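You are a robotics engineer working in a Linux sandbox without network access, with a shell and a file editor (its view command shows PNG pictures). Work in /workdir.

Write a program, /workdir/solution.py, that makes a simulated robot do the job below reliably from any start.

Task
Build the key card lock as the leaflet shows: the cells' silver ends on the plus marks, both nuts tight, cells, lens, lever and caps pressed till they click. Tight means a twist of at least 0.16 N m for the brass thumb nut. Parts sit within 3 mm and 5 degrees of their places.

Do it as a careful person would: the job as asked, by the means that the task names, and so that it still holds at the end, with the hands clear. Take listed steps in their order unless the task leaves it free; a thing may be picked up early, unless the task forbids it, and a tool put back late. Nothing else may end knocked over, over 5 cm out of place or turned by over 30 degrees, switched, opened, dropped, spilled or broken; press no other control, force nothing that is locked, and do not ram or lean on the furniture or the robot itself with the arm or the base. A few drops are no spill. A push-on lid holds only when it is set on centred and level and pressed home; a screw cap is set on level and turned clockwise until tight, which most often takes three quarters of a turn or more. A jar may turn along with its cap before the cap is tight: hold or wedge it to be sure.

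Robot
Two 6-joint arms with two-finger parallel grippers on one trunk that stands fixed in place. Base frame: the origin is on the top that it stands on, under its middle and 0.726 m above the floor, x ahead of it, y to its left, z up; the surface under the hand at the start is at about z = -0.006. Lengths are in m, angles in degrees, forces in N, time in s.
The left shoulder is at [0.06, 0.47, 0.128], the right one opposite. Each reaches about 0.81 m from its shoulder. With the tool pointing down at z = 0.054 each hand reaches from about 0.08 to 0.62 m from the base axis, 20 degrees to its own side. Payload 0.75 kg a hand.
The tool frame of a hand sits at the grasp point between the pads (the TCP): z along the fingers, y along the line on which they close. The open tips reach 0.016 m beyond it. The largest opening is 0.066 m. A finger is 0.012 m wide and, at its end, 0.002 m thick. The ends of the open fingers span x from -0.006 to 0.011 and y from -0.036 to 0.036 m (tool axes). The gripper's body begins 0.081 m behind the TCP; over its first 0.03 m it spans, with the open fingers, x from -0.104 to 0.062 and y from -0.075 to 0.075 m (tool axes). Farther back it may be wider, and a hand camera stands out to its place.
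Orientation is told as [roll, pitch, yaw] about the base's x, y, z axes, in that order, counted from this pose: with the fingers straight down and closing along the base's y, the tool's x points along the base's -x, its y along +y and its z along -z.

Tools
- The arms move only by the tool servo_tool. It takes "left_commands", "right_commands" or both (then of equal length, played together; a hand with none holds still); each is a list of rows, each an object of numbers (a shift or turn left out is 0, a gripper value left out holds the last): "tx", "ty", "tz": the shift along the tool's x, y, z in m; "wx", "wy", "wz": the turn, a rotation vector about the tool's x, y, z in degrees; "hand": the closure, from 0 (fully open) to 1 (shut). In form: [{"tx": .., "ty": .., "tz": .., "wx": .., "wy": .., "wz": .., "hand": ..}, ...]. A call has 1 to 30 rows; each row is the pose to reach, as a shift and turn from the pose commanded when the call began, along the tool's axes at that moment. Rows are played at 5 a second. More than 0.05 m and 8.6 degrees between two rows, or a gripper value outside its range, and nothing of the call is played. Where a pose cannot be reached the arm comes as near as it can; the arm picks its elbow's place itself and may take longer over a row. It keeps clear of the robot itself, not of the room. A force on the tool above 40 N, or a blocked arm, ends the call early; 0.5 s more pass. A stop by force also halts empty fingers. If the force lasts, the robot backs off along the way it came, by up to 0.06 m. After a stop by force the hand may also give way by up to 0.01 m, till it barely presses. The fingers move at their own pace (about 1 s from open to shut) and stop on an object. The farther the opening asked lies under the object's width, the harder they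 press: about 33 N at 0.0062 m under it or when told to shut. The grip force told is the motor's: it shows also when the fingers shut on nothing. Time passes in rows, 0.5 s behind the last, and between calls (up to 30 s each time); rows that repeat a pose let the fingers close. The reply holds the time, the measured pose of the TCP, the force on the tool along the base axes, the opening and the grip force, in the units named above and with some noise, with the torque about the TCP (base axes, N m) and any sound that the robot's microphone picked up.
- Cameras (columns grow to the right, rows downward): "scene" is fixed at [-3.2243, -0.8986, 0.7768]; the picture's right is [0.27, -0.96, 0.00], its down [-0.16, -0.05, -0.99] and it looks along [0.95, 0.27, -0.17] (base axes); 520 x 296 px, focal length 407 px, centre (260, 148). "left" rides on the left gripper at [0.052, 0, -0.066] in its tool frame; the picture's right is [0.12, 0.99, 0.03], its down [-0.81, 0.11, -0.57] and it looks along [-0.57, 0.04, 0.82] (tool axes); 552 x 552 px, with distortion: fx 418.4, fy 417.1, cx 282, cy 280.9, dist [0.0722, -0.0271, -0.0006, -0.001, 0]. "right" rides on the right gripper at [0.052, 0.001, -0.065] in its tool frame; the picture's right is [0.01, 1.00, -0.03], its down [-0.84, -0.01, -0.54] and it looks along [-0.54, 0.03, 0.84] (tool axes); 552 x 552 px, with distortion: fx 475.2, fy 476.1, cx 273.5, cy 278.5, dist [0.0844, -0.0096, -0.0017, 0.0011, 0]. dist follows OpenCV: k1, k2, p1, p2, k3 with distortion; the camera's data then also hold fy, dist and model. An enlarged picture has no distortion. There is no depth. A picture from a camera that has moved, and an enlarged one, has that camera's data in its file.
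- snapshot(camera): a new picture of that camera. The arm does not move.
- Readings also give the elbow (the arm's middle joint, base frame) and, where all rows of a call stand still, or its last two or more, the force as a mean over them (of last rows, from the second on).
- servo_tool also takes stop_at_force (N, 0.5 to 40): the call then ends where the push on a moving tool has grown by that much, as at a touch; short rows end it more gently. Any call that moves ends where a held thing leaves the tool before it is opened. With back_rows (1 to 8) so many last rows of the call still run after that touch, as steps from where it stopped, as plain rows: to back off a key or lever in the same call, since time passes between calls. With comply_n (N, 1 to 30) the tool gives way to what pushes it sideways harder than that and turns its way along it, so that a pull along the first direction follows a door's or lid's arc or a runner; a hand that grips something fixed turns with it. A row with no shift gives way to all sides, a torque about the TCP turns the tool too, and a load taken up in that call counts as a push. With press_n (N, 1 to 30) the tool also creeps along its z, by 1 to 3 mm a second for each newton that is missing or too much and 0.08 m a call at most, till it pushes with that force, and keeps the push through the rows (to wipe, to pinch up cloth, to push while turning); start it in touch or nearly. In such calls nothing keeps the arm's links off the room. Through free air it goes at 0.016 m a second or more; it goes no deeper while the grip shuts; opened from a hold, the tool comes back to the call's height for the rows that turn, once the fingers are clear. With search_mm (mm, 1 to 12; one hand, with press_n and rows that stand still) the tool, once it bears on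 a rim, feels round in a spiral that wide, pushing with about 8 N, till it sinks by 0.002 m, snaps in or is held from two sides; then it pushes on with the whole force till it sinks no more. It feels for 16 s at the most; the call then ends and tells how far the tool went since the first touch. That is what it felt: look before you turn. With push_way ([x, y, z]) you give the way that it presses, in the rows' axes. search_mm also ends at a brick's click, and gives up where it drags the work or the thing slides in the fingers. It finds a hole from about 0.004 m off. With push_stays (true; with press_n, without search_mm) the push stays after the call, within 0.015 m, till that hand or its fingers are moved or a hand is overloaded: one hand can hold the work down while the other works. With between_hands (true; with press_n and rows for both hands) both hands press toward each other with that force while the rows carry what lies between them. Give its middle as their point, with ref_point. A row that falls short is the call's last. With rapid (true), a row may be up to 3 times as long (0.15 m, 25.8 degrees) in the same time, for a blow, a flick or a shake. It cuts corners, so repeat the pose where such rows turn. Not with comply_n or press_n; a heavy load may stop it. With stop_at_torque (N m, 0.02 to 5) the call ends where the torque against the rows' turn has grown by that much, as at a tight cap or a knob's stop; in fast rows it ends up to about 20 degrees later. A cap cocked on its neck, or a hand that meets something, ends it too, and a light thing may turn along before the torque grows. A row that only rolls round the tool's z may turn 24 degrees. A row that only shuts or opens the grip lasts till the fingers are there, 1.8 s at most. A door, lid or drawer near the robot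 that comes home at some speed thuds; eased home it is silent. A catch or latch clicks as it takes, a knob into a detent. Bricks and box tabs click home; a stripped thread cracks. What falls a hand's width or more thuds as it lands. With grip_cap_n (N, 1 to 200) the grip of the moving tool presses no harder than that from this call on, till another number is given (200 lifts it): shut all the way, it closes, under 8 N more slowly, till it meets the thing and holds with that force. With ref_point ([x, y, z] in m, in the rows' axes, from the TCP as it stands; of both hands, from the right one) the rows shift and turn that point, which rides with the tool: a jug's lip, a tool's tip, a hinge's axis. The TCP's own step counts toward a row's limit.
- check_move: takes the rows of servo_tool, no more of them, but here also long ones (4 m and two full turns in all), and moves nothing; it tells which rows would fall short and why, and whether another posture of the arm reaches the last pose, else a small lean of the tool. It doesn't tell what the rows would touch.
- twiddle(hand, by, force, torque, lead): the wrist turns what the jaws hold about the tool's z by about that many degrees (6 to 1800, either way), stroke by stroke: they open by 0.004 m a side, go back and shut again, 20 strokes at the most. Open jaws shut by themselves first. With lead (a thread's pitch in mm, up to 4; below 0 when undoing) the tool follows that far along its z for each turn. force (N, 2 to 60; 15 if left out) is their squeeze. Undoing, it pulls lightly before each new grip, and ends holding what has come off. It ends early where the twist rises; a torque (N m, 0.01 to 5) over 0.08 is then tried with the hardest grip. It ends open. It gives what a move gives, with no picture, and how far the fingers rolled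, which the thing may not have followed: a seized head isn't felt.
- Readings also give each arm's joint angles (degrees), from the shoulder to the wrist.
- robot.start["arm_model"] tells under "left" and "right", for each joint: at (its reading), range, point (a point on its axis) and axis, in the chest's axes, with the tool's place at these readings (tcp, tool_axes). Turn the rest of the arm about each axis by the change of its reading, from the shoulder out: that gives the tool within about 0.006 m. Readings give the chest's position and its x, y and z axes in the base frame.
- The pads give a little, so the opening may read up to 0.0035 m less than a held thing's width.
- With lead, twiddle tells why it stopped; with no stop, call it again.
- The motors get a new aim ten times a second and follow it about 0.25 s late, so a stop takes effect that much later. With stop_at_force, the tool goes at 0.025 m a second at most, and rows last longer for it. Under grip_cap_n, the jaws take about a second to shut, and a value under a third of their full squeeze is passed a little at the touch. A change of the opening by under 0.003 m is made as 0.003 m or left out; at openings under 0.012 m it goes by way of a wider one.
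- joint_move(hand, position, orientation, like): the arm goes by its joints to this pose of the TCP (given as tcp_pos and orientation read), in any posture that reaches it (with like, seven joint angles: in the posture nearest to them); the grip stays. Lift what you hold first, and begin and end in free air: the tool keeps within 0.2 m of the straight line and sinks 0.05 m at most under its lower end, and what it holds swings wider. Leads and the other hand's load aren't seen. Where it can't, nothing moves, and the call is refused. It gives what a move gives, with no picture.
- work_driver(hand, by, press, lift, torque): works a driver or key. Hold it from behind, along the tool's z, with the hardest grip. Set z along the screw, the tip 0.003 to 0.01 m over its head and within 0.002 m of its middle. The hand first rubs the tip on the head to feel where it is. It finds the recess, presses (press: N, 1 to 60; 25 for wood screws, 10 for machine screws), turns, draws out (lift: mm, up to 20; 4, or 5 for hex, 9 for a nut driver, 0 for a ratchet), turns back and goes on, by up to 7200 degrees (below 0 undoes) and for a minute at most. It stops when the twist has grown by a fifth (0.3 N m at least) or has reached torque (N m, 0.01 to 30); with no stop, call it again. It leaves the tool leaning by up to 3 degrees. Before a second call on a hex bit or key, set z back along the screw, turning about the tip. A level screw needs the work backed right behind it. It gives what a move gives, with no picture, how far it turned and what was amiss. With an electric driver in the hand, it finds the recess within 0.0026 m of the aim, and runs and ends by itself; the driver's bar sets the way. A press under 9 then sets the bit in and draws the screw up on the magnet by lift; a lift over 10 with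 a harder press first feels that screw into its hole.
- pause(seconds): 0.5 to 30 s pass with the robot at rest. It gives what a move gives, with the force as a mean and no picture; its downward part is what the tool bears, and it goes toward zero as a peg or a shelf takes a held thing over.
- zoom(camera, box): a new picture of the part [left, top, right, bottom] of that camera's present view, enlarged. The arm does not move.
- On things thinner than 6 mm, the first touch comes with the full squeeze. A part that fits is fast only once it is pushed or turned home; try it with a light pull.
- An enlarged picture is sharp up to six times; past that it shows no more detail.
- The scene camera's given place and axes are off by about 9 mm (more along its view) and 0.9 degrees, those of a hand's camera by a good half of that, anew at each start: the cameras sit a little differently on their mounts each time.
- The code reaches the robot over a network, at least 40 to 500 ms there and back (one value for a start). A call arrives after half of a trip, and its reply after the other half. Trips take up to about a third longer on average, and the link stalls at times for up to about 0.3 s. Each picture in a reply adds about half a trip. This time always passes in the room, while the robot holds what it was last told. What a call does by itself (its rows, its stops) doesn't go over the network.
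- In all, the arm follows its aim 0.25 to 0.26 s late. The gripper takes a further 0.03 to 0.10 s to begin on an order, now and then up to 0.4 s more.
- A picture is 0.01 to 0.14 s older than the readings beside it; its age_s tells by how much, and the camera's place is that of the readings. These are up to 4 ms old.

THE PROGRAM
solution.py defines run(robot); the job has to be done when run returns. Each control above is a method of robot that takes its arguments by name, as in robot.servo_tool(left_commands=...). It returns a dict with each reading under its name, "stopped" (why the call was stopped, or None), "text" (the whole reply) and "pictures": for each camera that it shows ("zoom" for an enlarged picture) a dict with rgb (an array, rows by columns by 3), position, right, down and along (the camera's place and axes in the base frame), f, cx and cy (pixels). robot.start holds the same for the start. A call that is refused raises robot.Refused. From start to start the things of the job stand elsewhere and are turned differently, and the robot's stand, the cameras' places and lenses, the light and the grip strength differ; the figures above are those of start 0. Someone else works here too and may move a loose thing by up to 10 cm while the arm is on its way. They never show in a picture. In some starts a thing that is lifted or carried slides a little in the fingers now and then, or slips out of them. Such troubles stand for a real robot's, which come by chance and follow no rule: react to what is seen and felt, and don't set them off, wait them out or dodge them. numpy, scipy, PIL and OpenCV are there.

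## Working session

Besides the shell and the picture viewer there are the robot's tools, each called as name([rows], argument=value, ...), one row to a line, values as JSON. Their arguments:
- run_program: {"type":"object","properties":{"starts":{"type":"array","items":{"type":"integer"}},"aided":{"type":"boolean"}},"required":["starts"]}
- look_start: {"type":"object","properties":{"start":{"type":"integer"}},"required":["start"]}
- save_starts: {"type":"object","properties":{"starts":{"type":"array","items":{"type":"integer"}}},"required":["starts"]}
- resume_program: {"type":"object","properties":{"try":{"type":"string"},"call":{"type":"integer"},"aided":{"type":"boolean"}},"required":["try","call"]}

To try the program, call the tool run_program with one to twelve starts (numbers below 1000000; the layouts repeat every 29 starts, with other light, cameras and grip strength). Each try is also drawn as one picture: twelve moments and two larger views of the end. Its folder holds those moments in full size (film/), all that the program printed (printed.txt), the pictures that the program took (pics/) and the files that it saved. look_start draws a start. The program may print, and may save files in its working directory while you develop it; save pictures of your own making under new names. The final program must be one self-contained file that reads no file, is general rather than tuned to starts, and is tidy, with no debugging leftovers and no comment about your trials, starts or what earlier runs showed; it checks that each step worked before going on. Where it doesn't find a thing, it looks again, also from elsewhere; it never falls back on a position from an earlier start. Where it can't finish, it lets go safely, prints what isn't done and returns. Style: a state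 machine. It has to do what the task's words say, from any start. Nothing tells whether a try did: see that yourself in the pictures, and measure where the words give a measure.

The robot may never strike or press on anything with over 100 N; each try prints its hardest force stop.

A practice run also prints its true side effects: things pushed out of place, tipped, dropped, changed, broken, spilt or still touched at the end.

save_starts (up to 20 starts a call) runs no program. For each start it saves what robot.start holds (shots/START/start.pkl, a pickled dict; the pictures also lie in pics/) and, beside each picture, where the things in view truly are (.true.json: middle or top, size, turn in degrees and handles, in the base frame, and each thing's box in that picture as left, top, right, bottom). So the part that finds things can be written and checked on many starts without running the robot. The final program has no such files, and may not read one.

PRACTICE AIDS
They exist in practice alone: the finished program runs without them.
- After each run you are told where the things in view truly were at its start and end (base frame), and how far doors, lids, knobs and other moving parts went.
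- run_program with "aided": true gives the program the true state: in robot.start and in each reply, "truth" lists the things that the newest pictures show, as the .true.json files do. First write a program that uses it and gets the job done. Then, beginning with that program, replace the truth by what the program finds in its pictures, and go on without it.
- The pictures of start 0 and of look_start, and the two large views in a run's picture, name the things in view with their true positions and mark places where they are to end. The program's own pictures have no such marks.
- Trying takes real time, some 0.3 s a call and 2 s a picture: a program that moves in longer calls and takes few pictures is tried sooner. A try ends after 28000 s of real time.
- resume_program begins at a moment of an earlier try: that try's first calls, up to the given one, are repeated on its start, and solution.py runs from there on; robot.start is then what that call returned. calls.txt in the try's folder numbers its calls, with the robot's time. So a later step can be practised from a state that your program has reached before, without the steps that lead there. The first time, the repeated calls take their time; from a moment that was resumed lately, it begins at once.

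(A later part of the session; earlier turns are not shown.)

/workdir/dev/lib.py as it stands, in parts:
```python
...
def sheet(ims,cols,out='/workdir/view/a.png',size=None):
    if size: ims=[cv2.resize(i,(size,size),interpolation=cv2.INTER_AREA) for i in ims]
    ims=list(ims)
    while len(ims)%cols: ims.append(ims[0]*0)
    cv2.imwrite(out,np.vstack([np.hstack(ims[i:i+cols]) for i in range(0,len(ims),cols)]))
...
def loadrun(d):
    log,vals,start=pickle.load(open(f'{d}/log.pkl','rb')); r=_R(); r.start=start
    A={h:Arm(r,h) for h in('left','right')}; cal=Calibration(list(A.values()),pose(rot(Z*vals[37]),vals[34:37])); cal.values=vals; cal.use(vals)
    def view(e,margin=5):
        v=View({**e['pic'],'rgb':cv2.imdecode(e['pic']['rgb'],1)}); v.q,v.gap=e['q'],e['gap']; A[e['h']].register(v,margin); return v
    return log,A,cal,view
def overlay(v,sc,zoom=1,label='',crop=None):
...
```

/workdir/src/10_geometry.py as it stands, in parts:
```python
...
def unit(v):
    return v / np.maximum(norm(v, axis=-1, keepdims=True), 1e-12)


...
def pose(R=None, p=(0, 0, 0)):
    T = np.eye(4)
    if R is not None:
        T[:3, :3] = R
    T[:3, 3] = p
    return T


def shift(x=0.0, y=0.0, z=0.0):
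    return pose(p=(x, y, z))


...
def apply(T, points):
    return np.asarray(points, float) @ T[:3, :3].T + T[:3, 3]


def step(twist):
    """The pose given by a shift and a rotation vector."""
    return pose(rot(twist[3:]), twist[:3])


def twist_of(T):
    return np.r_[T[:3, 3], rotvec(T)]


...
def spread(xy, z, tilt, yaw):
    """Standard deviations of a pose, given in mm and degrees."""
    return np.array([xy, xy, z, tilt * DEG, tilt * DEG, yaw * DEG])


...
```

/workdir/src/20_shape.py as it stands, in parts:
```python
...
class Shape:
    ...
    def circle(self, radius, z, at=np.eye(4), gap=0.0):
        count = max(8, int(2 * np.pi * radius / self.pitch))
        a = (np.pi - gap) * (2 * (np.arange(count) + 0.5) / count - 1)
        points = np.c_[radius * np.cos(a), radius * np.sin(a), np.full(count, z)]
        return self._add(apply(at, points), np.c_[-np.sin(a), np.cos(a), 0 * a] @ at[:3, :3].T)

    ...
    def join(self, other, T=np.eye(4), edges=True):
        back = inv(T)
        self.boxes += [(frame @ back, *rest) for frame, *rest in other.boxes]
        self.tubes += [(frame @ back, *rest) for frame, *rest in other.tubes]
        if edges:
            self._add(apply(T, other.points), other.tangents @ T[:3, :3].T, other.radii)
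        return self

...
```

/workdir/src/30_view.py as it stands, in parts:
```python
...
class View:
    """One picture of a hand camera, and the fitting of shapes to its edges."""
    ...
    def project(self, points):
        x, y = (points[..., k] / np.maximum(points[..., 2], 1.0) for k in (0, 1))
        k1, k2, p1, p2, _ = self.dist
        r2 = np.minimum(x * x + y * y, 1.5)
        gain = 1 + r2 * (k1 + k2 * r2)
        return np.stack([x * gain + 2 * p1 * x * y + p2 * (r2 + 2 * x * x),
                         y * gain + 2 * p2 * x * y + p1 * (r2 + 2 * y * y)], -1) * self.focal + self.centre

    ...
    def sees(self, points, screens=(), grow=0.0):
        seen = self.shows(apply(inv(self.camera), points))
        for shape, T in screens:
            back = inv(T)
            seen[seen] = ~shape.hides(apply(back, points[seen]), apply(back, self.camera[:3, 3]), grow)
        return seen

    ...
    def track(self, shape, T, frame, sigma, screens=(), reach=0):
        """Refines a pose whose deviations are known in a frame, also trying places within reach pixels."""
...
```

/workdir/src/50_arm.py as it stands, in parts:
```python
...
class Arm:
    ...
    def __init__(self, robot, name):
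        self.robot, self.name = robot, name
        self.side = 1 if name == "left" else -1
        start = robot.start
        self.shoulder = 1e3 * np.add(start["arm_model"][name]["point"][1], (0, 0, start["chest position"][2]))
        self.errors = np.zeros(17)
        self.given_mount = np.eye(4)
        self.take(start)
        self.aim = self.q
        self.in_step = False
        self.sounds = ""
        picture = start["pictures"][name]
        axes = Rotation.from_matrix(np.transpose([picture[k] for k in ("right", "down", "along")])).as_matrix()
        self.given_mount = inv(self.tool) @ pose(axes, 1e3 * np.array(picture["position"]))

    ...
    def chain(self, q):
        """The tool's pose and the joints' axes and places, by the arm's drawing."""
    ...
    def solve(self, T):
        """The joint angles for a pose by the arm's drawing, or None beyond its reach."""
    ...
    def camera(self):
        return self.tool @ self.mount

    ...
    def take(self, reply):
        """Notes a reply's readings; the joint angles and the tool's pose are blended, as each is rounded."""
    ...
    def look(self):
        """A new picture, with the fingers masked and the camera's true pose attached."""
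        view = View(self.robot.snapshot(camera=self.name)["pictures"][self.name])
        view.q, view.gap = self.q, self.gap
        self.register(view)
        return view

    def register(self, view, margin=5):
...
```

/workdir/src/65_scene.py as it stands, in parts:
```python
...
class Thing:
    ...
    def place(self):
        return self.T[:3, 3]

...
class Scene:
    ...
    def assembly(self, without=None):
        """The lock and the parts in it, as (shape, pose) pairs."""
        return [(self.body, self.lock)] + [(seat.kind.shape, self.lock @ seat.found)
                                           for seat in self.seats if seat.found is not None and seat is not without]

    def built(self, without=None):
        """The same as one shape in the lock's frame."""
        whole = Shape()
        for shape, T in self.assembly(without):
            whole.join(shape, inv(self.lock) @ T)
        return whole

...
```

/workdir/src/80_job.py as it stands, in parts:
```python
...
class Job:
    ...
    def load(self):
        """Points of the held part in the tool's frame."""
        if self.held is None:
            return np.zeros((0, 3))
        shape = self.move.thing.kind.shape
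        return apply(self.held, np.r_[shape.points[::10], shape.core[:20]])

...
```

```bash
cd /workdir; for s in 23 15; do echo == $s; grep -E 'SETBACK|sits|SOUND|Trace' runs/015_start$s/log.txt | cut -c1-150; done; sed -n '/CHOOSE hub/,$p' runs/015_start23/log.txt | grep -E 'plan|push|located|held' | cut -c1-110 | head -90
```

```text
== 23
  SOUND heard: snap
  sits cell 0.71 [-1.42 -0.16 1.66 0. 0.34 -0.39] False
  SOUND heard: snap
  sits cell 0.68 [-1.69 -0.03 2.51 0. 0.67 0.37] False
  SOUND heard: snap
  sits cell 0.65 [-0.93 -0.46 1. 0. 1.73 -0.01] False
  SOUND heard: snap
  sits cell 0.66 [0.68 -0.02 1.6 -0. -2.12 -0.61] False
  sits hub 0.79 [0.68 0.07 0.22 -0.83 -0.5 -0.05] False
SETBACK the motor needs another grip
  sits motor 0.60 [-0.13 0.01 0.41 -0.57 -0.18 -0.07] False
  sits board 0.53 [-0.41 -0.52 0.27 -2.84 -0.56 1.18] False
  sits spring ring 0.76 [-0.63 -0.28 2.25 0.41 -0.36 -0. ] False
  sits coil 0.71 [0.23 0.03 3.35 0.25 -0.24 0. ] False
  sits key cylinder 0.76 [0.56 -0.15 -0.54 -0.66 -0.37 -0.62] False
  sits spindle 0.78 [0.11 0.02 -0.43 0.41 -0.13 -0.11] False
== 15
  SOUND heard: snap
  sits cell 0.84 [-1.17 -0.33 1.07 0. 1.69 -0.34] False
  SOUND heard: snap
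  sits cell 0.85 [-0.99 -0.24 0.75 -0. 1.35 0.09] False
  SOUND heard: snap
  sits cell 0.78 [-1.73 0.02 2.6 -0. 1.17 -0.48] False
  SOUND heard: snap
  sits cell 0.78 [-1.21 0.2 2.08 -0. 2.26 0.39] False
SETBACK the hub needs another grip
  sits hub 0.74 [-0.75 -0.79 -1.68 0.1 -0.92 0.36] False
  sits motor 0.75 [0.25 -0.48 -0.02 0.23 0.46 -0.35] False
  sits board 0.69 [-0.54 -0.52 -0.19 0.39 -0.13 0.13] False
SETBACK the spring ring is not where it was
  sits spring ring 0.76 [-0.07 -0.4 1.98 0.93 -1.02 -0. ] False
  sits coil 0.76 [-0.43 -1.02 2.93 0.89 -0.5 -0. ] False
SETBACK the key cylinder is not where it was
SETBACK the key cylinder is not where it was
SETBACK the key cylinder is not where it was
SETBACK the key cylinder is not where it was
  plan motor right cost 4 (1,3) gaps 32,25 from [ 514. -297.] to seat lean 10
  plan motor right cost 11 (3,5) gaps 32,25 from [ 516. -296.] to seat lean 20
  held 0.59 17.40 [-0.39 0.01 0.99 0.71 -0.27 0.13]
  held 0.52 17.40 [-0.38 -0.01 1.07 0.86 -0.42 0.48]
  located 0.66 0.71 [-0.74 0.6 0.06] [0.01 -0.01 0.02]
  held 0.58 17.40 [-0.57 -0.06 1.08 0.69 0.15 0.43]
  located 0.57 0.61 [-0.58 0.64 -0.24] [0. -0.02 -0.01]
  push 2.00 [-0.37 0.92 5.17] [-1. -0.4 1.4] 17.40 False
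  push 2.00 [-0.15 0.19 0.71] [1.2 1.3 1.6] 17.40 False
  push 2.00 [-0.04 0.36 -0.29] [-0.7 1.4 11.9] 17.40 False
  located 0.54 0.53 [-0.36 0.94 -0.67] [0.04 -0.05 0.08]
  plan board left cost 0 (0,0) gaps 33,26 from [577. 369.] to seat lean 0
  held 0.63 17.20 [-0.97 0.08 0.36 0.14 0.21 0.24]
  held 0.48 17.20 [-0.94 -0.01 0.38 0.14 -0.15 0.59]
  located 0.42 0.49 [0.35 -1.04 0.58] [-0.05 0.02 0.11]
  held 0.49 17.20 [-0.7 -0.03 -0.08 -0.08 -0.2 -0.11]
  located 0.45 0.63 [0.88 -0.5 -0.15] [-0.04 0. -0. ]
  push 2.00 [0.81 -0.52 5.6 ] [-2.1 3.8 2.7] 17.20 False
  push 2.00 [-0.31 0.12 -0.29] [0.2 -1.9 8.7] 17.20 False
  located 0.43 0.46 [0.91 -0.93 -0.7 ] [-0. 0.04 0.03]
  plan spring ring right cost 1 (1,0) gaps 51,44 from [ 210. -445.] to seat lean 1
  held 0.64 36.30 [-0.69 -0.16 1.34 0.04 0.1 -0.09]
  held 0.55 36.30 [-0.96 -0.15 1.08 0.16 1.68 -0.09]
  located 0.53 0.64 [-0.26 -0.06 -0.77] [0.12 -0.38 0.18]
  held 0.55 36.30 [-0.95 -0.15 1.08 0.12 1.67 -0.09]
  located 0.60 0.73 [-0.87 -0.24 -0.78] [0.21 -0.22 0.18]
  push 2.00 [-0.13 0.39 12.15] [-2.7 -1. 1.9] 36.30 False
  push 2.00 [-0.58 0.93 6.19] [1.7 2.7 1.1] 36.30 False
  push 2.00 [-0.52 0.52 1.28] [1.1 1. 7.4] 36.10 False
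  push 2.00 [-0.35 0.51 0.97] [-0.3 -0.7 13.9] 36.10 False
  push 4.67 [-0.25 0.43 0.66] [-0.6 0.7 11.4] 36.10 False
  located 0.57 0.72 [-0.08 0.09 -1.08] [-0.05 -0.32 0.25]
  plan coil left cost 6 (1,4) gaps 43,36 from [184. 436.] to seat lean 10
  held 0.73 29.00 [-3.53 0.02 -1.28 -0.34 -1.5 -0.02]
  held 0.48 29.00 [-3.59 0.06 -1.35 -0.53 -1.34 -0.06]
  located 0.49 0.53 [-0.03 -0.2 -0.53] [0.6 0.56 0.17]
  held 0.55 29.00 [-3.52 0.07 -1.24 -0.42 -1.95 -0.03]
  located 0.48 0.58 [-0.07 -0.88 -0.22] [0.71 0.51 0.14]
  push 2.00 [-0.74 0.21 12.21] [-1. -0.8 0.4] 29.00 False
  push 2.00 [-1.25 1.02 4.52] [-2.4 3.1 -0.1] 28.80 False
  push 2.00 [-0.8 0.07 1.6 ] [-2. 5.3 11.4] 28.80 False
  push 2.00 [-0.69 -0.3 1.57] [-2.7 1.3 8.9] 28.80 False
  push 4.67 [-0.79 -0.36 1.72] [-0.7 0.2 14.7] 28.80 False
  push 8.22 [-1.06 -0.09 0.84] [-0.3 -2.5 13.6] 28.80 False
  located 0.51 0.59 [-0.33 -0.24 -0.62] [1.33 0.58 0.22]
  plan key cylinder right cost 1 (0,1) gaps 30,23 from [ 416. -356.] to seat lean 0
  held 0.71 14.30 [0.24 -0.03 -0.36 0.09 -0.75 0.19]
  held 0.65 14.30 [0.06 -0.08 -0.11 0.09 -0.59 -0.73]
  located 0.56 0.77 [-0.18 -0.13 -1.13] [0.01 0.01 0.02]
  held 0.62 14.30 [0.01 -0.01 -0.04 0.34 -0.68 -1.68]
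  located 0.63 0.71 [0.29 0.02 -0.98] [0.02 -0. 0.02]
  push 2.00 [-0.1 -0.1 4.68] [-1. -1.2 0.2] 14.30 False
  push 2.00 [-0.87 0.43 -1.24] [0.1 0.9 4.9] 14.30 False
  located 0.49 0.66 [0.16 -0.25 -0.7 ] [0. 0.01 0. ]
  plan spindle right cost 0 (0,0) gaps 21,14 from [ 270. -179.] to seat lean 0
  held 0.85 6.40 [0.12 -0.26 0.11 -0.35 -1.17 -0.12]
  held 0.85 6.40 [0.46 -0.19 -0.24 -0.54 -1.24 -2.45]
  located 0.59 0.84 [-0.01 0.08 -0.63] [0.05 -0.48 0.18]
  held 0.82 6.40 [0.57 -0.28 -0.37 -0.35 -1.31 -0.91]
  located 0.56 0.75 [0.59 -0.23 -0.63] [-0.16 -0.41 0.18]
  push 2.00 [-0.62 0.13 13.98] [-1.4 -2.2 1.8] 6.40 False
  push 2.00 [-0.86 -0.16 7.16] [0.5 2. 2. ] 6.40 False
  push 2.00 [-0.34 -0.22 -0.18] [-0.8 1.2 1.7] 6.40 False
  located 0.52 0.54 [0.26 0.3 -0.65] [0.21 -0.15 0.22]
  plan cover left cost 0 (0,0) gaps 66,63 from [392.  28.] to seat lean 0
```

```bash
cd /workdir/dev; cat >> lib.py <<'E'
def stream(p):
    with open(p,'rb') as f:
        while True:
            try: yield pickle.load(f)
            except Exception: return
E
cat > show.py <<'E'
"""show.py run_start n n n ... [z=zoom] [c=cols] [crop=u,v,r] [raw=1]; n may be run_start:n"""
from lib import *
opt=dict(a.split('=') for a in sys.argv[1:] if '=' in a); ims=[]; cache={}
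for a in [a for a in sys.argv[1:] if '=' not in a]:
    if '_' in a:
        r,s=a.split('_'); d=f'/workdir/runs/{int(r):03d}_start{s}'
        R={n:list(x['pictures'].values())[0]['rgb'] for n,name,k,x in stream(d+'/rec.pkl') if name=='snapshot'}; TR=list(stream(d+'/tracks.pkl')); continue
    n=min(R,key=lambda m:abs(m-int(a)-.1)); z=float(opt.get('z',1)); im=cv2.imdecode(R[n],1); im=(255*(im/255)**float(opt.get('g',.8))).astype(np.uint8)
    im=cv2.resize(im,None,fx=z,fy=z,interpolation=cv2.INTER_AREA if z<1 else cv2.INTER_CUBIC); T=[t for t in TR if t[0]==n]
    T=[max((t for t in T if t[1]==f),key=lambda t:t[2]) for f in dict.fromkeys(t[1] for t in T)]
    for t,col in zip([] if 'raw' in opt else T,[(0,255,0),(255,0,255),(0,255,255),(255,255,0)]):
        for u,w in (t[3].astype(float)+.5)*z: im[int(w),int(u)]=col
    if 'crop' in opt: u,w,r=map(float,opt['crop'].split(',')); im=cv2.getRectSubPix(im,(int(2*r*z),)*2,(round((552-u)*z)+.5,round((552-w)*z)+.5))
    im=np.ascontiguousarray(im[::-1,::-1]); cv2.putText(im,f'{s}:{n} '+' '.join('%.2f'%t[2] for t in T),(3,14),0,.5,(0,255,255),1); ims.append(im)
sheet(ims,min(len(ims),int(opt.get('c',3))))
E
N=$(grep -A1 '^CHECK' ../runs/015_start23/log.txt | grep '#' | awk '{print $2}' | sed -n '2p;5p;7p;11p'); M=$(grep -A1 '^CHECK' ../runs/015_start15/log.txt | grep '#' | awk '{print $2}' | sed -n '4p;11p'); python show.py 15_23 $N 15_15 $M; python - <<'E'
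from lib import *
for n,name,k,x in stream('../runs/015_start23/rec.pkl'):
    if 'snap' in x.get('text','') and name!='snapshot': print(x); break
E
```

```text
{'stopped': None, 'text': "clock: 195.3\nleft_tcp_pos: [0.3206, 0.1359, 0.0494]\nleft_orientation: [4.8, 0.4, -97.4]\nleft_ft_force: [-0.2, -1.3, 4.2]\nleft_ft_torque: [0.1, 0.0, 0.0]\nleft_finger_gap: 0.0117\nleft_gripper_force: 33.2\nleft_joint angles: [53.8, 18.3, 0.0, 100.8, -4.5, 58.0, -41.4]\nleft_elbow: [0.1492, 0.3479, 0.3939]\nright_tcp_pos: [0.2448, -0.4369, 0.2295]\nright_orientation: [2.7, 1.7, -2.8]\nright_ft_force: [-0.6, -0.1, 1.7]\nright_ft_torque: [0.0, 0.13, 0.0]\nright_finger_gap: 0.066\nright_gripper_force: 0.1\nright_joint angles: [7.0, -31.8, 0.0, 119.0, 3.0, 94.0, 10.0]\nright_elbow: [-0.0471, -0.4831, 0.414]\nleft joints allow a turn about the tool's z of: [130.0, -210.0]\nchest position: [-0.0, 0.0001, 0.128]\nchest axes: [[1.0, 0.0, 0.0], [0.0, 1.0, 0.0], [0.0, 0.0, 1.0]]\nheard: snap", 'clock': 195.3, 'left_tcp_pos': [0.3206, 0.1359, 0.0494], 'left_orientation': [4.8, 0.4, -97.4], 'left_ft_force': [-0.2, -1.3, 4.2], 'left_ft_torque': [0.1, 0.0, 0.0], 'left_finger_gap': 0.0117, 'left_gripper_force': 33.2, 'left_joint angles': [53.8, 18.3, 0.0, 100.8, -4.5, 58.0, -41.4], 'left_elbow': [0.1492, 0.3479, 0.3939], 'right_tcp_pos': [0.2448, -0.4369, 0.2295], 'right_orientation': [2.7, 1.7, -2.8], 'right_ft_force': [-0.6, -0.1, 1.7], 'right_ft_torque': [0.0, 0.13, 0.0], 'right_finger_gap': 0.066, 'right_gripper_force': 0.1, 'right_joint angles': [7.0, -31.8, 0.0, 119.0, 3.0, 94.0, 10.0], 'right_elbow': [-0.0471, -0.4831, 0.414], "left joints allow a turn about the tool's z of": [130.0, -210.0], 'chest position': [-0.0, 0.0001, 0.128], 'chest axes': [[1.0, 0.0, 0.0], [0.0, 1.0, 0.0], [0.0, 0.0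, 1.0]], 'heard': 'snap'}
```

View /workdir/view/a.png

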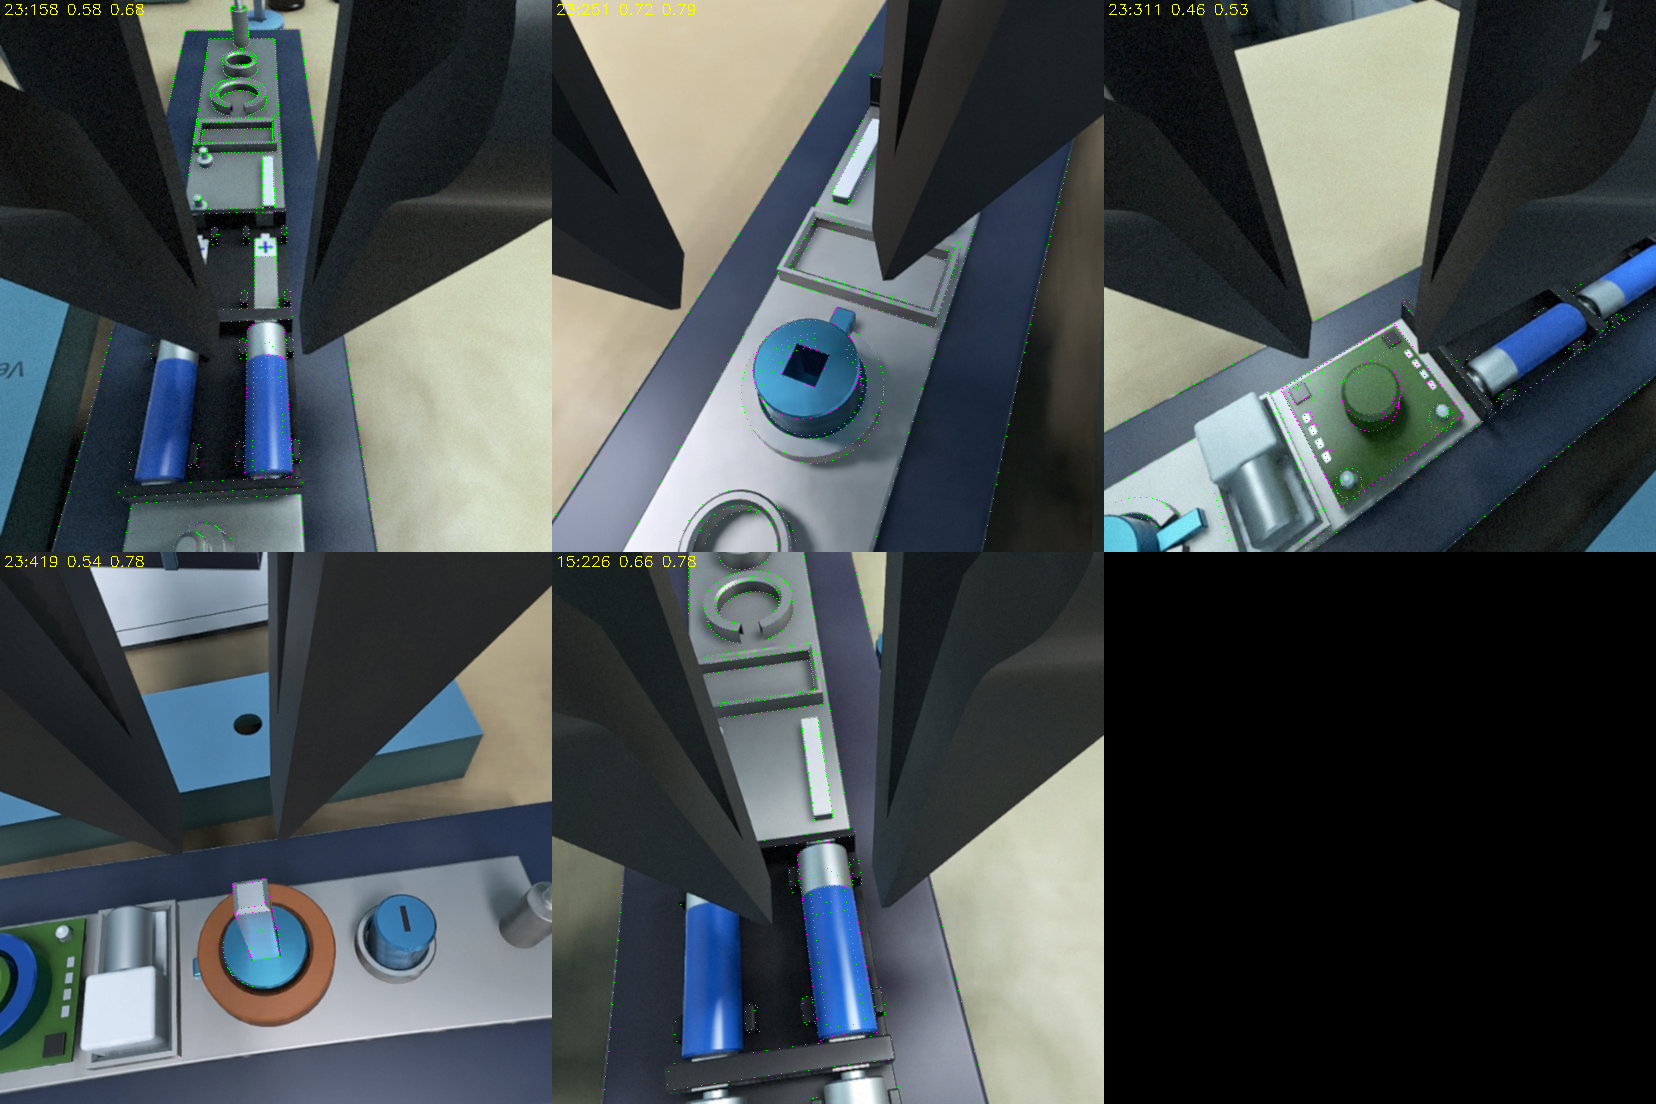

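```bash
cd /workdir/dev; sed -i 's/im=cv2.imdecode(R\[n\],1);/im=cv2.imdecode(R[n],1)[...,::-1];/' show.py; cat >> lib.py <<'E'
def rundir(a): r,s=a.split('_'); return f'/workdir/runs/{int(r):03d}_start{s}'
def jobat(a,n=10**6):
    import harness
    d=rundir(a); m=max(k for k in (int(os.path.basename(f)[:-4]) for f in glob.glob(d+'/st/*.pkl')) if k<=n)
    return pickle.load(open(f'{d}/st/{m}.pkl','rb'))[1]
def views(a,job,want=lambda n:True):
    for n,name,k,x in stream(rundir(a)+'/rec.pkl'):
        if isinstance(x,str): continue
        if name!='snapshot': last=x; continue
        if not want(n): continue
        for b in job.arms: b.take(last)
        arm=job.arms[k['camera']=='right']; p=x['pictures'][arm.name]; v=View({**p,'rgb':cv2.imdecode(p['rgb'],1)}); v.q,v.gap=arm.q,arm.gap; arm.register(v); v.truth=x.get('truth')
        yield n,arm,v
E
cat > v1.py <<'E'
from lib import *
import re,collections
for a in ('15_23','15_15'):
    job=jobat(a); L=open(rundir(a)+'/log.txt').read(); N=[int(x) for x in re.findall(r'# (\d+)\n(?:  held.*\n)?  located',L)]; R=collections.defaultdict(list)
    for n,arm,v in views(a,job,lambda n:n in N):
        sc=jobat(a,n-1).scene; _,lock=v.track(sc.built(),sc.lock,sc.lock,spread(2,1.5,.3,.4),(),12)
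        scr=[(s,lock@inv(sc.lock)@T) for s,T in sc.assembly()]
        _,lock=v.track(sc.body,lock,lock,spread(2,1.5,.3,.4),scr[1:])
        for seat in sc.seats:
            if seat.found is None: continue
            T=lock@shift(*(seat.found[:2,3]-seat.T[:2,3])*0)@seat.T; scr=[(s,lock@inv(sc.lock)@T) for s,T in sc.assembly(seat)]
            if v.sees(apply(T,seat.kind.shape.core)).mean()<.8 or norm(T[:3,3]-v.camera[:3,3])>200: continue
            s,F=v.track(seat.kind.shape,T,T,spread(2,2,.1,2),scr); d=twist_of(inv(T)@F)[:3]; e=unit(inv(T)[:3]@v.camera[:,3])
            if s>.5: R[seat.kind.name].append(np.r_[d,e])
    for k,r in R.items():
        r=np.array(r); H=sum(np.eye(3)-.95*np.outer(e,e) for e in r[:,3:]); b=sum((np.eye(3)-.95*np.outer(x[3:],x[3:]))@x[:3] for x in r)
        print(a,k,len(r),'mean',r[:,:3].mean(0),'sd',r[:,:3].std(0),'triang',np.linalg.solve(H,b))
E
python v1.py; python - <<'E'
import json,glob
for f in glob.glob('/workdir/shots/23/pics/*.true.json')+glob.glob('/workdir/shots/15/pics/*.true.json'):
    d=json.load(open(f)); d=d if isinstance(d,list) else d.get('things',d)
    for t in d:
        if any(w in t['name'] for w in('spindle','coil','ring','board')): print(f[15:17],t['name'],t['size'],t.get('foot_top_z'))
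E
sed -n '/CHOOSE coil/,$p' ../runs/015_start15/log.txt | tail -32 | head -20; grep -B6 'spring ring is not' ../runs/015_start15/log.txt;  grep -A22 'spring ring is not' ../runs/015_start15/log.txt
```

```text
15_23 cell 16 mean [ 0.07 -0.28  0.87] sd [0.98 0.24 0.85] triang [-0.22 -0.23 -0.36]
15_23 hub 9 mean [ 0.33  0.06 -0.59] sd [0.39 0.22 0.81] triang [ 0.38  0.04 -0.19]
15_23 motor 6 mean [ 0.07 -0.16 -0.32] sd [0.21 0.17 0.37] triang [ 0.02 -0.1  -0.65]
15_23 board 3 mean [-0.47  0.2  -0.47] sd [0.05 0.35 0.24] triang [-0.41  0.21  0.11]
15_23 spring ring 6 mean [ 0.12 -0.42  2.08] sd [0.74 0.39 0.19] triang [ 0.2  -0.13  0.49]
15_23 coil 1 mean [ 0.17 -0.14  3.  ] sd [0. 0. 0.] triang [ 0.17 -0.14  3.  ]
15_23 key cylinder 4 mean [ 0.33 -0.07 -0.36] sd [0.1  0.05 0.1 ] triang [ 0.36 -0.04 -0.55]
15_23 spindle 1 mean [ 0.02 -0.35 -0.63] sd [0. 0. 0.] triang [ 0.02 -0.35 -0.63]
15_15 cell 8 mean [-0.35 -0.18  0.49] sd [0.73 0.23 0.61] triang [-0.29 -0.14 -0.66]
15_15 hub 5 mean [-0.66 -0.4  -0.33] sd [0.38 0.3  0.91] triang [-0.58 -0.28  0.08]
15_15 motor 3 mean [ 0.31 -0.25  0.08] sd [0.05 0.37 0.09] triang [ 0.42 -0.2  -0.57]
15_15 board 3 mean [-0.48  0.1   0.  ] sd [0.11 0.2  0.24] triang [-0.45  0.14  0.33]
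15_15 spring ring 1 mean [-0.12 -0.49  2.01] sd [0. 0. 0.] triang [-0.12 -0.49  2.01]
15_15 coil 1 mean [-0.32 -0.28  2.83] sd [0. 0. 0.] triang [-0.32 -0.28  2.83]
15 circuit board [0.051, 0.045, 0.015] [-0.002, 0.013]
15 circuit board [0.051, 0.045, 0.015] [-0.002, 0.013]
15 circuit board [0.051, 0.045, 0.015] [-0.002, 0.013]
SEARCH key cylinder @395 t=632
   route 0 7
  # 397
CHOOSE key cylinder @397 t=635
  plan key cylinder none
SEARCH key cylinder @397 t=635
   route 0 7
  # 399
CHOOSE key cylinder @399 t=638
  plan key cylinder left cost 19 (1,2) gaps 31,24 from [431. 239.] to seat lean 10
INSPECT key cylinder @399 t=638
   route 0 7
  # 401
SETBACK the key cylinder is not where it was
RECOVER key cylinder @401 t=641
CHOOSE key cylinder @402 t=644
  plan key cylinder none
SEARCH key cylinder @402 t=644
   route 0 7
  # 404
CHOOSE board @299 t=477
  plan spring ring right cost 0 (0,0) gaps 55,48 from [ 221. -417.] to seat lean 0
INSPECT spring ring @299 t=477
   route 0 7
   route 0 7
  # 303
SETBACK the spring ring is not where it was
SETBACK the spring ring is not where it was
RECOVER spring ring @303 t=484
CHOOSE spring ring @304 t=486
  plan spring ring right cost 0 (0,0) gaps 55,48 from [ 259. -454.] to seat lean 1
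INSPECT spring ring @304 t=486
   route 0 7
  # 306
  seen spring ring 0.68 [0.12 0.65 1.24 0.22 -0.16 0. ]
PICK spring ring @306 t=487
  # 308
  close 0.71 [0.3 -0.42 -1.34 0.06 -0.33 0.03]
  glided [0.75 -1.3 -1.33]
   trim [2.13 0.78 -0.02]
   trim [1.13 1.47 0. ]
   trim [0.81 -0.95 0.38]
  landed [1.28 -0.29 0.35]
  gripped 40.50 40.67 [-1.12 0.96 -0.49 0.02 -0.46 -0.31] [0.5 -0.7 4.5]
  # 315
  held 0.67 40.50 [-1.52 -0.11 0. 0.18 0.52 -0.3 ]
FIT spring ring @315 t=502
   route 1 4.61
  # 318
  held 0.55 40.40 [-1.72 -0.12 -0.32 -0.01 2.31 -0.3 ]
```

```bash
cd /workdir/dev; cat > v1.py <<'E'
from lib import *
log,A,cal,view=loadrun('../runs/013_start15'); TT={(t['name'],*t['centre']):t for e in log for t in e['truth']}
for t in TT.values():
    if any(w in t['name'] for w in('key cyl','spindle','coil','ring')): print(t)
c=np.array([t['centre'] for t in TT.values() if t['name']=='key cylinder'][0])*1e3
job=jobat('15_15',120); ims=[]
for n,arm,v in views('15_15',job,lambda n:47<n):
    if v.sees(c[None])[0] and norm(c-v.camera[:3,3])<520: ims.append(overlay(v,job.scene,1,str(n))); ims[-1]=cv2.circle(ims[-1],tuple((552-v.project(apply(inv(v.camera),c))).astype(int)),25,(0,0,255))
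sheet(ims[:6],3)
print([(t.kind.name,round(t.score,2),t.place[:2].round().tolist()) for t in job.scene.things])
E
python v1.py
```

```text
{'name': 'spring ring', 'centre': [0.228, -0.416, 0.004], 'size': [0.041, 0.041, 0.011], 'yaw': -130.0, 'tilt': 0, 'foot_top_z': [-0.002, 0.009]}
{'name': 'key cylinder', 'centre': [0.258, -0.201, 0.01], 'size': [0.017, 0.017, 0.024], 'yaw': 13.0, 'tilt': 0, 'foot_top_z': [-0.002, 0.022]}
{'name': 'wooden spindle holder', 'centre': [0.331, -0.216, 0.009], 'size': [0.045, 0.045, 0.023], 'yaw': -81.0, 'tilt': 0, 'foot_top_z': [-0.002, 0.021]}
{'name': 'reader coil', 'centre': [0.266, 0.366, 0.004], 'size': [0.033, 0.033, 0.011], 'yaw': -83.0, 'tilt': 0, 'foot_top_z': [-0.002, 0.009]}
{'name': 'square spindle', 'centre': [0.331, -0.216, 0.03], 'size': [0.008, 0.008, 0.055], 'yaw': -64.0, 'tilt': 0, 'foot_top_z': [0.002, 0.058]}
[('cover', 0.7, [282.0, -47.0]), ('cell', np.float64(0.73), [128.0, -228.0]), ('hub', np.float64(0.62), [81.0, 204.0]), ('nut', np.float64(0.63), [214.0, -39.0]), ('cell', np.float64(0.48), [421.0, -127.0]), ('cell', np.float64(0.44), [420.0, -184.0]), ('lever', np.float64(0.67), [404.0, -222.0]), ('holder', np.float64(0.77), [328.0, -217.0]), ('cell', np.float64(0.69), [252.0, -290.0]), ('lever cap', np.float64(0.68), [394.0, -281.0]), ('spindle', 0.64, [327.0, -217.0]), ('motor', np.float64(0.62), [540.0, -284.0]), ('spring ring', np.float64(0.66), [221.0, -417.0]), ('nut', np.float64(0.69), [242.0, 298.0]), ('board', np.float64(0.72), [516.0, 333.0]), ('cell', np.float64(0.8), [545.0, 415.0]), ('lens', np.float64(0.68), [362.0, 417.0]), ('coil', np.float64(0.63), [267.0, 364.0]), ('cell', np.float64(0.42), [463.0, 276.0]), ('keyhole cap', np.float64(0.71), [181.0, 395.0]), ('cell', np.float64(0.45), [410.0, 271.0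])]
```

View /workdir/view/a.png

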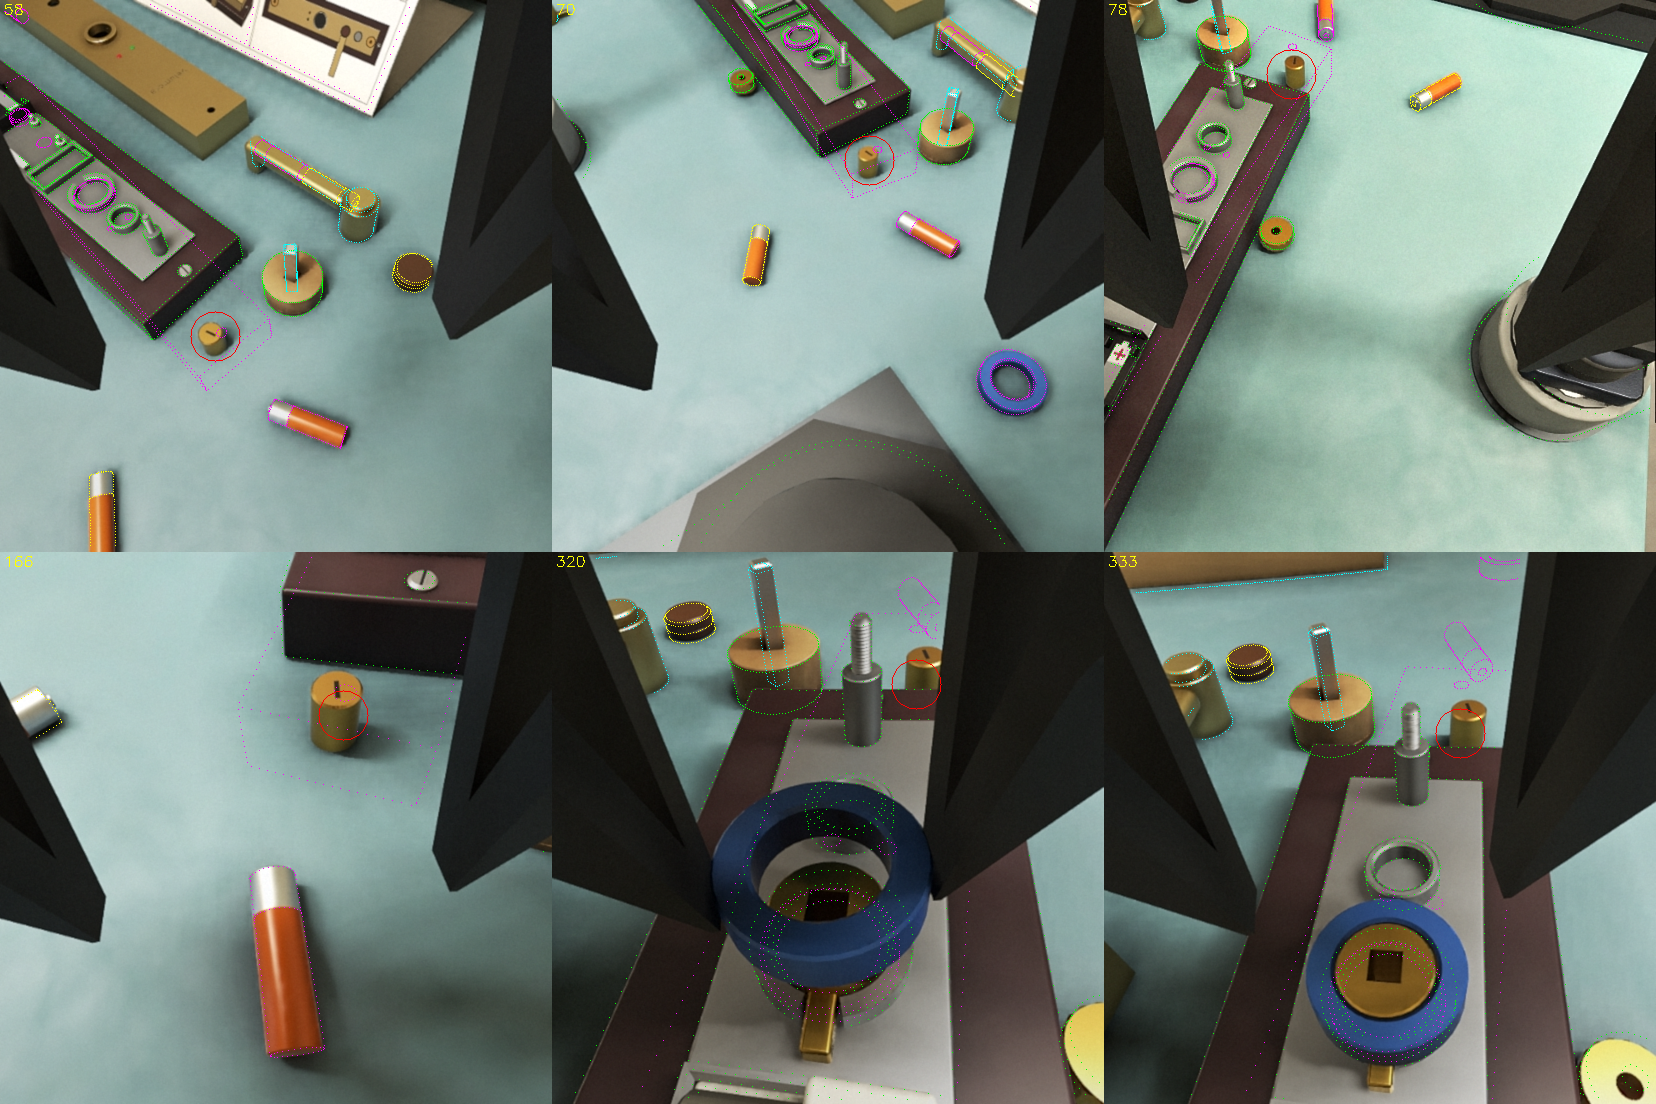

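```bash
cd /workdir/dev; cat > an_trim.py <<'E'
from lib import *
rows=[]
for a in sys.argv[1:]:
    job=jobat(a); aim={}; prev={}
    for n,name,k,x in stream(rundir(a)+'/rec.pkl'):
        if isinstance(x,str) or name not in('servo_tool','joint_move'): continue
        h=k.get('hand') or list(k)[0][:-9]; arm=job.arms[h=='right']; q0=arm.q; arm.take(x); a0=aim.get(h)
        if name=='joint_move': aim[h]=pose(Rotation.from_euler('xyz',k['orientation'],degrees=True).as_matrix()@DOWN,np.array(k['position'])*1e3); prev[h]=0; continue
        R=k[h+'_commands']; TT=[a0@step(np.array([r[c] for c in('tx','ty','tz','wx','wy','wz')])*spread(1e3,1e3,1,1)) for r in R]; aim[h]=TT[-1]
        Q=np.array([arm.solve(T) for T in TT]); off=(len(R)>=6)&(np.diff(Q,axis=0)[:1]*np.diff(Q,axis=0)[1:2]<-(.7*DEG)**2).any(0) if len(R)>2 else np.zeros(6,bool)
        if off.any():
            rows.append(np.r_[prev[h],off,(arm.q-q0)/DEG,(arm.q-Q[-1]-arm.lag(arm.q,0))/DEG]); prev[h]+=1
        else: prev[h]=0
r=np.array(rows)
for x in r[:22]: print(int(x[0]),x[4:7].astype(int),x[7:13],x[13:19])
for f in (0,1):
    m=(r[:,0]>0)==f; print('later' if f else 'first','unshaken moves rms',[round(float(np.sqrt(np.mean(r[m&(r[:,1+j]==0),7+j]**2))),3) for j in range(6)],'shaken resid',[(round(float(r[m&(r[:,1+j]==1),13+j].mean()),2),round(float(r[m&(r[:,1+j]==1),13+j].std()),2)) for j in (3,4,5)])
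E
python an_trim.py 15_23 15_15; grep -h glided ../runs/015_start*/log.txt | tr -d '\n' | sed 's/  glided//g'; echo;  grep -h landed ../runs/015_start*/log.txt | tr -d '\n' | sed 's/  landed//g'
```

```text
0 [1 1 0] [ 0.08 -0.31  0.51 -0.39 -0.4   0.11] [ 0.01  0.99 -0.23 -0.11 -0.03  0.2 ]
1 [0 1 0] [ 0.01 -0.11  0.27  0.08 -0.9  -0.13] [ 0.02  0.88  0.04 -0.04 -0.23  0.07]
2 [1 1 1] [ 0.   -0.01 -0.   -0.02 -0.01  0.9 ] [0.03 0.87 0.04 0.1  0.02 0.07]
3 [1 1 0] [-0.02 -0.02 -0.   -0.26  0.01  0.  ] [ 0.01  0.85  0.04 -0.08  0.1   0.08]
4 [1 1 0] [-0.01 -0.01 -0.01  0.01 -0.    0.13] [ 0.    0.84  0.03 -0.15  0.17  0.21]
0 [1 1 0] [ 0.08 -0.23  0.26 -0.22 -0.23 -0.01] [-0.01  0.84 -0.23 -0.04  0.03  0.14]
1 [1 1 0] [-0.07 -0.    0.    0.03 -0.47 -0.2 ] [-0.08  0.84 -0.23  0.13 -0.04 -0.07]
0 [1 1 0] [ 0.13 -0.02  0.08 -0.33 -0.01 -0.02] [-0.01  1.04 -0.29  0.09  0.13  0.12]
1 [1 1 0] [-0.04 -0.01  0.01 -0.27 -0.15 -0.08] [-0.04  1.03 -0.28  0.16  0.13  0.04]
0 [0 1 0] [-0.07  0.11 -0.08 -0.1  -0.26 -0.11] [ 0.15 -1.03  0.34  0.09  0.02  0.11]
1 [1 0 0] [-0.07  0.06 -0.02  0.29 -0.02 -0.1 ] [ 0.07 -0.98  0.32  0.01  0.    0.01]
2 [1 1 0] [-0.    0.01 -0.17  0.02  0.23 -0.1 ] [ 0.07 -0.97  0.15 -0.13  0.09 -0.09]
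3 [1 1 0] [-0.01  0.03  0.    0.01  0.18  0.3 ] [ 0.06 -0.94  0.15 -0.19  0.08  0.21]
4 [1 0 0] [ 0.    0.02 -0.03  0.28 -0.03 -0.11] [ 0.07 -0.92  0.12  0.01  0.06  0.11]
0 [1 1 0] [-0.    0.14  0.24 -0.47 -0.7   0.52] [ 0.12 -0.92 -0.03 -0.18 -0.25  0.05]
0 [1 1 0] [-0.11 -0.59  0.91  0.16  0.32 -0.23] [ 0.08  1.25 -0.27  0.05  0.15 -0.13]
1 [1 1 0] [-0.01 -0.12  0.25  0.11 -1.54  0.04] [ 0.07  1.13 -0.02 -0.08 -0.23 -0.09]
2 [1 0 0] [-0.03  0.01 -0.01  0.08  0.29 -0.02] [ 0.04  1.14 -0.03 -0.07  0.07 -0.12]
3 [1 1 0] [ 0.   -0.01  0.01  0.33 -0.16 -0.01] [ 0.04  1.12 -0.02  0.15  0.03 -0.12]
4 [1 1 0] [-0.05  0.01  0.02 -0.1  -0.23 -0.17] [-0.01  1.13 -0.    0.16 -0.13 -0.3 ]
0 [1 0 0] [-0.09  0.09 -0.1   0.12 -0.32 -0.01] [ 0.13 -0.93  0.03 -0.02  0.18  0.04]
1 [1 1 0] [-0.11 -0.01  0.01  0.29  0.42 -0.1 ] [ 0.02 -0.94  0.05  0.02  0.05 -0.06]
first unshaken moves rms [0.083, 0.323, 0.494, 0.098, 0.256, 0.152] shaken resid [(-0.03, 0.08), (-0.03, 0.19), (0.02, 0.13)]
later unshaken moves rms [0.053, 0.047, 0.171, 0.083, 0.122, 0.122] shaken resid [(-0.02, 0.12), (-0.01, 0.14), (0.05, 0.02)]
 [0.8 0.1 -1.64] [0.82 -0.09 -2.13] [1.28 1.34 -0.58] [1.28 0.42 -1.04] [-0.93 0.94 -0.81] [-0.84 0.32 -0.3 ] [-0.27 0.9 -1.43] [0.75 -1.3 -1.33] [-0.76 0.61 -1.45] [0.94 0.66 -1.76] [0.34 -0.83 -1.28] [-0.12 0.72 -1.78] [0.91 -0.08 -0.2 ] [-0.48 -1.63 -0.65] [0.26 1.1 -1.5 ] [0.07 -0.42 -1.04] [0.71 -0. -0.81] [1.29 0.39 -1.28] [-0.08 0.87 -0.7 ] [-0.44 0.54 -0.61]
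 [3.26 0.94 1.17] [1.01 -0.28 -1.11] [0.13 0.75 1.4 ] [2.42 -0.22 2.26] [-0.93 0.94 -0.81] [-0.84 0.32 -0.3 ] [-0.51 0.95 0.67] [1.28 -0.29 0.35] [-2.33 2.28 2.27] [0.94 0.37 -0.28] [0.82 -1. 1.55] [0.59 0.62 0.29] [0.91 -0.08 -0.2 ] [-0.89 -0.05 1.34] [-0. 0.87 -0.81] [0.24 -0.48 -0.21] [0.71 -0. -0.81] [2.66 1.18 1.54] [-0.08 0.87 -0.7 ] [-0.44 0.54 -0.61]
```

```bash
cd /workdir/dev; cat >> lib.py <<'E'
def motions(a):
    job=jobat(a); aim={}
    for n,name,k,x in stream(rundir(a)+'/rec.pkl'):
        if isinstance(x,str) or name not in('servo_tool','joint_move'): continue
        h=k.get('hand') or list(k)[0][:-9]; arm=job.arms[h=='right']; q0=arm.q; arm.take(x); a0=aim.get(h)
        if name=='joint_move': aim[h]=pose(Rotation.from_euler('xyz',k['orientation'],degrees=True).as_matrix()@DOWN,np.array(k['position'])*1e3); continue
        TT=[a0]+[a0@step(np.array([r[c] for c in('tx','ty','tz','wx','wy','wz')])*spread(1e3,1e3,1,1)) for r in k[h+'_commands']]; aim[h]=TT[-1]
        yield n,arm,q0,np.array([arm.solve(T) for T in TT]),x
E
cat > an_glide.py <<'E'
from lib import *
for a in sys.argv[1:]:
    R={'left':[],'right':[]}
    for n,arm,q0,Q,x in motions(a):
        d=arm.chain(arm.q)[0][:3,3]-arm.chain(q0)[0][:3,3]
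        if norm(d)>14: R[arm.name].append(np.c_[(arm.q-q0)/DEG,(arm.q-Q[-1]-arm.lag(arm.q,np.sign(arm.q-q0)))/DEG])
    for h,r in R.items():
        r=np.array(r); print(a,h,len(r),*['%d: +%.2f(%.2f) -%.2f(%.2f)'%(j,*[f(r[s*r[:,j,0]>.6,j,1]) if (s*r[:,j,0]>.6).any() else 0 for s in(1,-1) for f in(np.mean,np.std)]) for j in (0,1,2,3,4)],sep=' | ')
E
python an_glide.py 15_23 15_15
```

```text
15_23 | left | 30 | 0: +0.12(0.05) --0.14(0.16) | 1: +0.05(0.16) -0.04(0.14) | 2: +0.09(0.20) --0.20(0.33) | 3: +0.16(0.20) -0.00(0.00) | 4: +0.06(0.32) --0.06(0.18)
15_23 | right | 26 | 0: +0.05(0.03) --0.01(0.04) | 1: +-0.00(0.12) -0.16(0.16) | 2: +0.15(0.26) --0.15(0.19) | 3: +0.17(0.17) --0.13(0.16) | 4: +0.13(0.22) --0.11(0.20)
15_15 | left | 29 | 0: +0.15(0.06) --0.14(0.13) | 1: +-0.01(0.13) -0.06(0.12) | 2: +0.01(0.17) --0.01(0.19) | 3: +0.27(0.11) -0.00(0.00) | 4: +-0.07(0.18) -0.13(0.18)
15_15 | right | 21 | 0: +0.10(0.03) -0.00(0.00) | 1: +-0.00(0.30) --0.06(0.11) | 2: +0.17(0.16) -0.21(0.70) | 3: +0.20(0.18) --0.20(0.05) | 4: +-0.16(0.53) --0.05(0.24)
```

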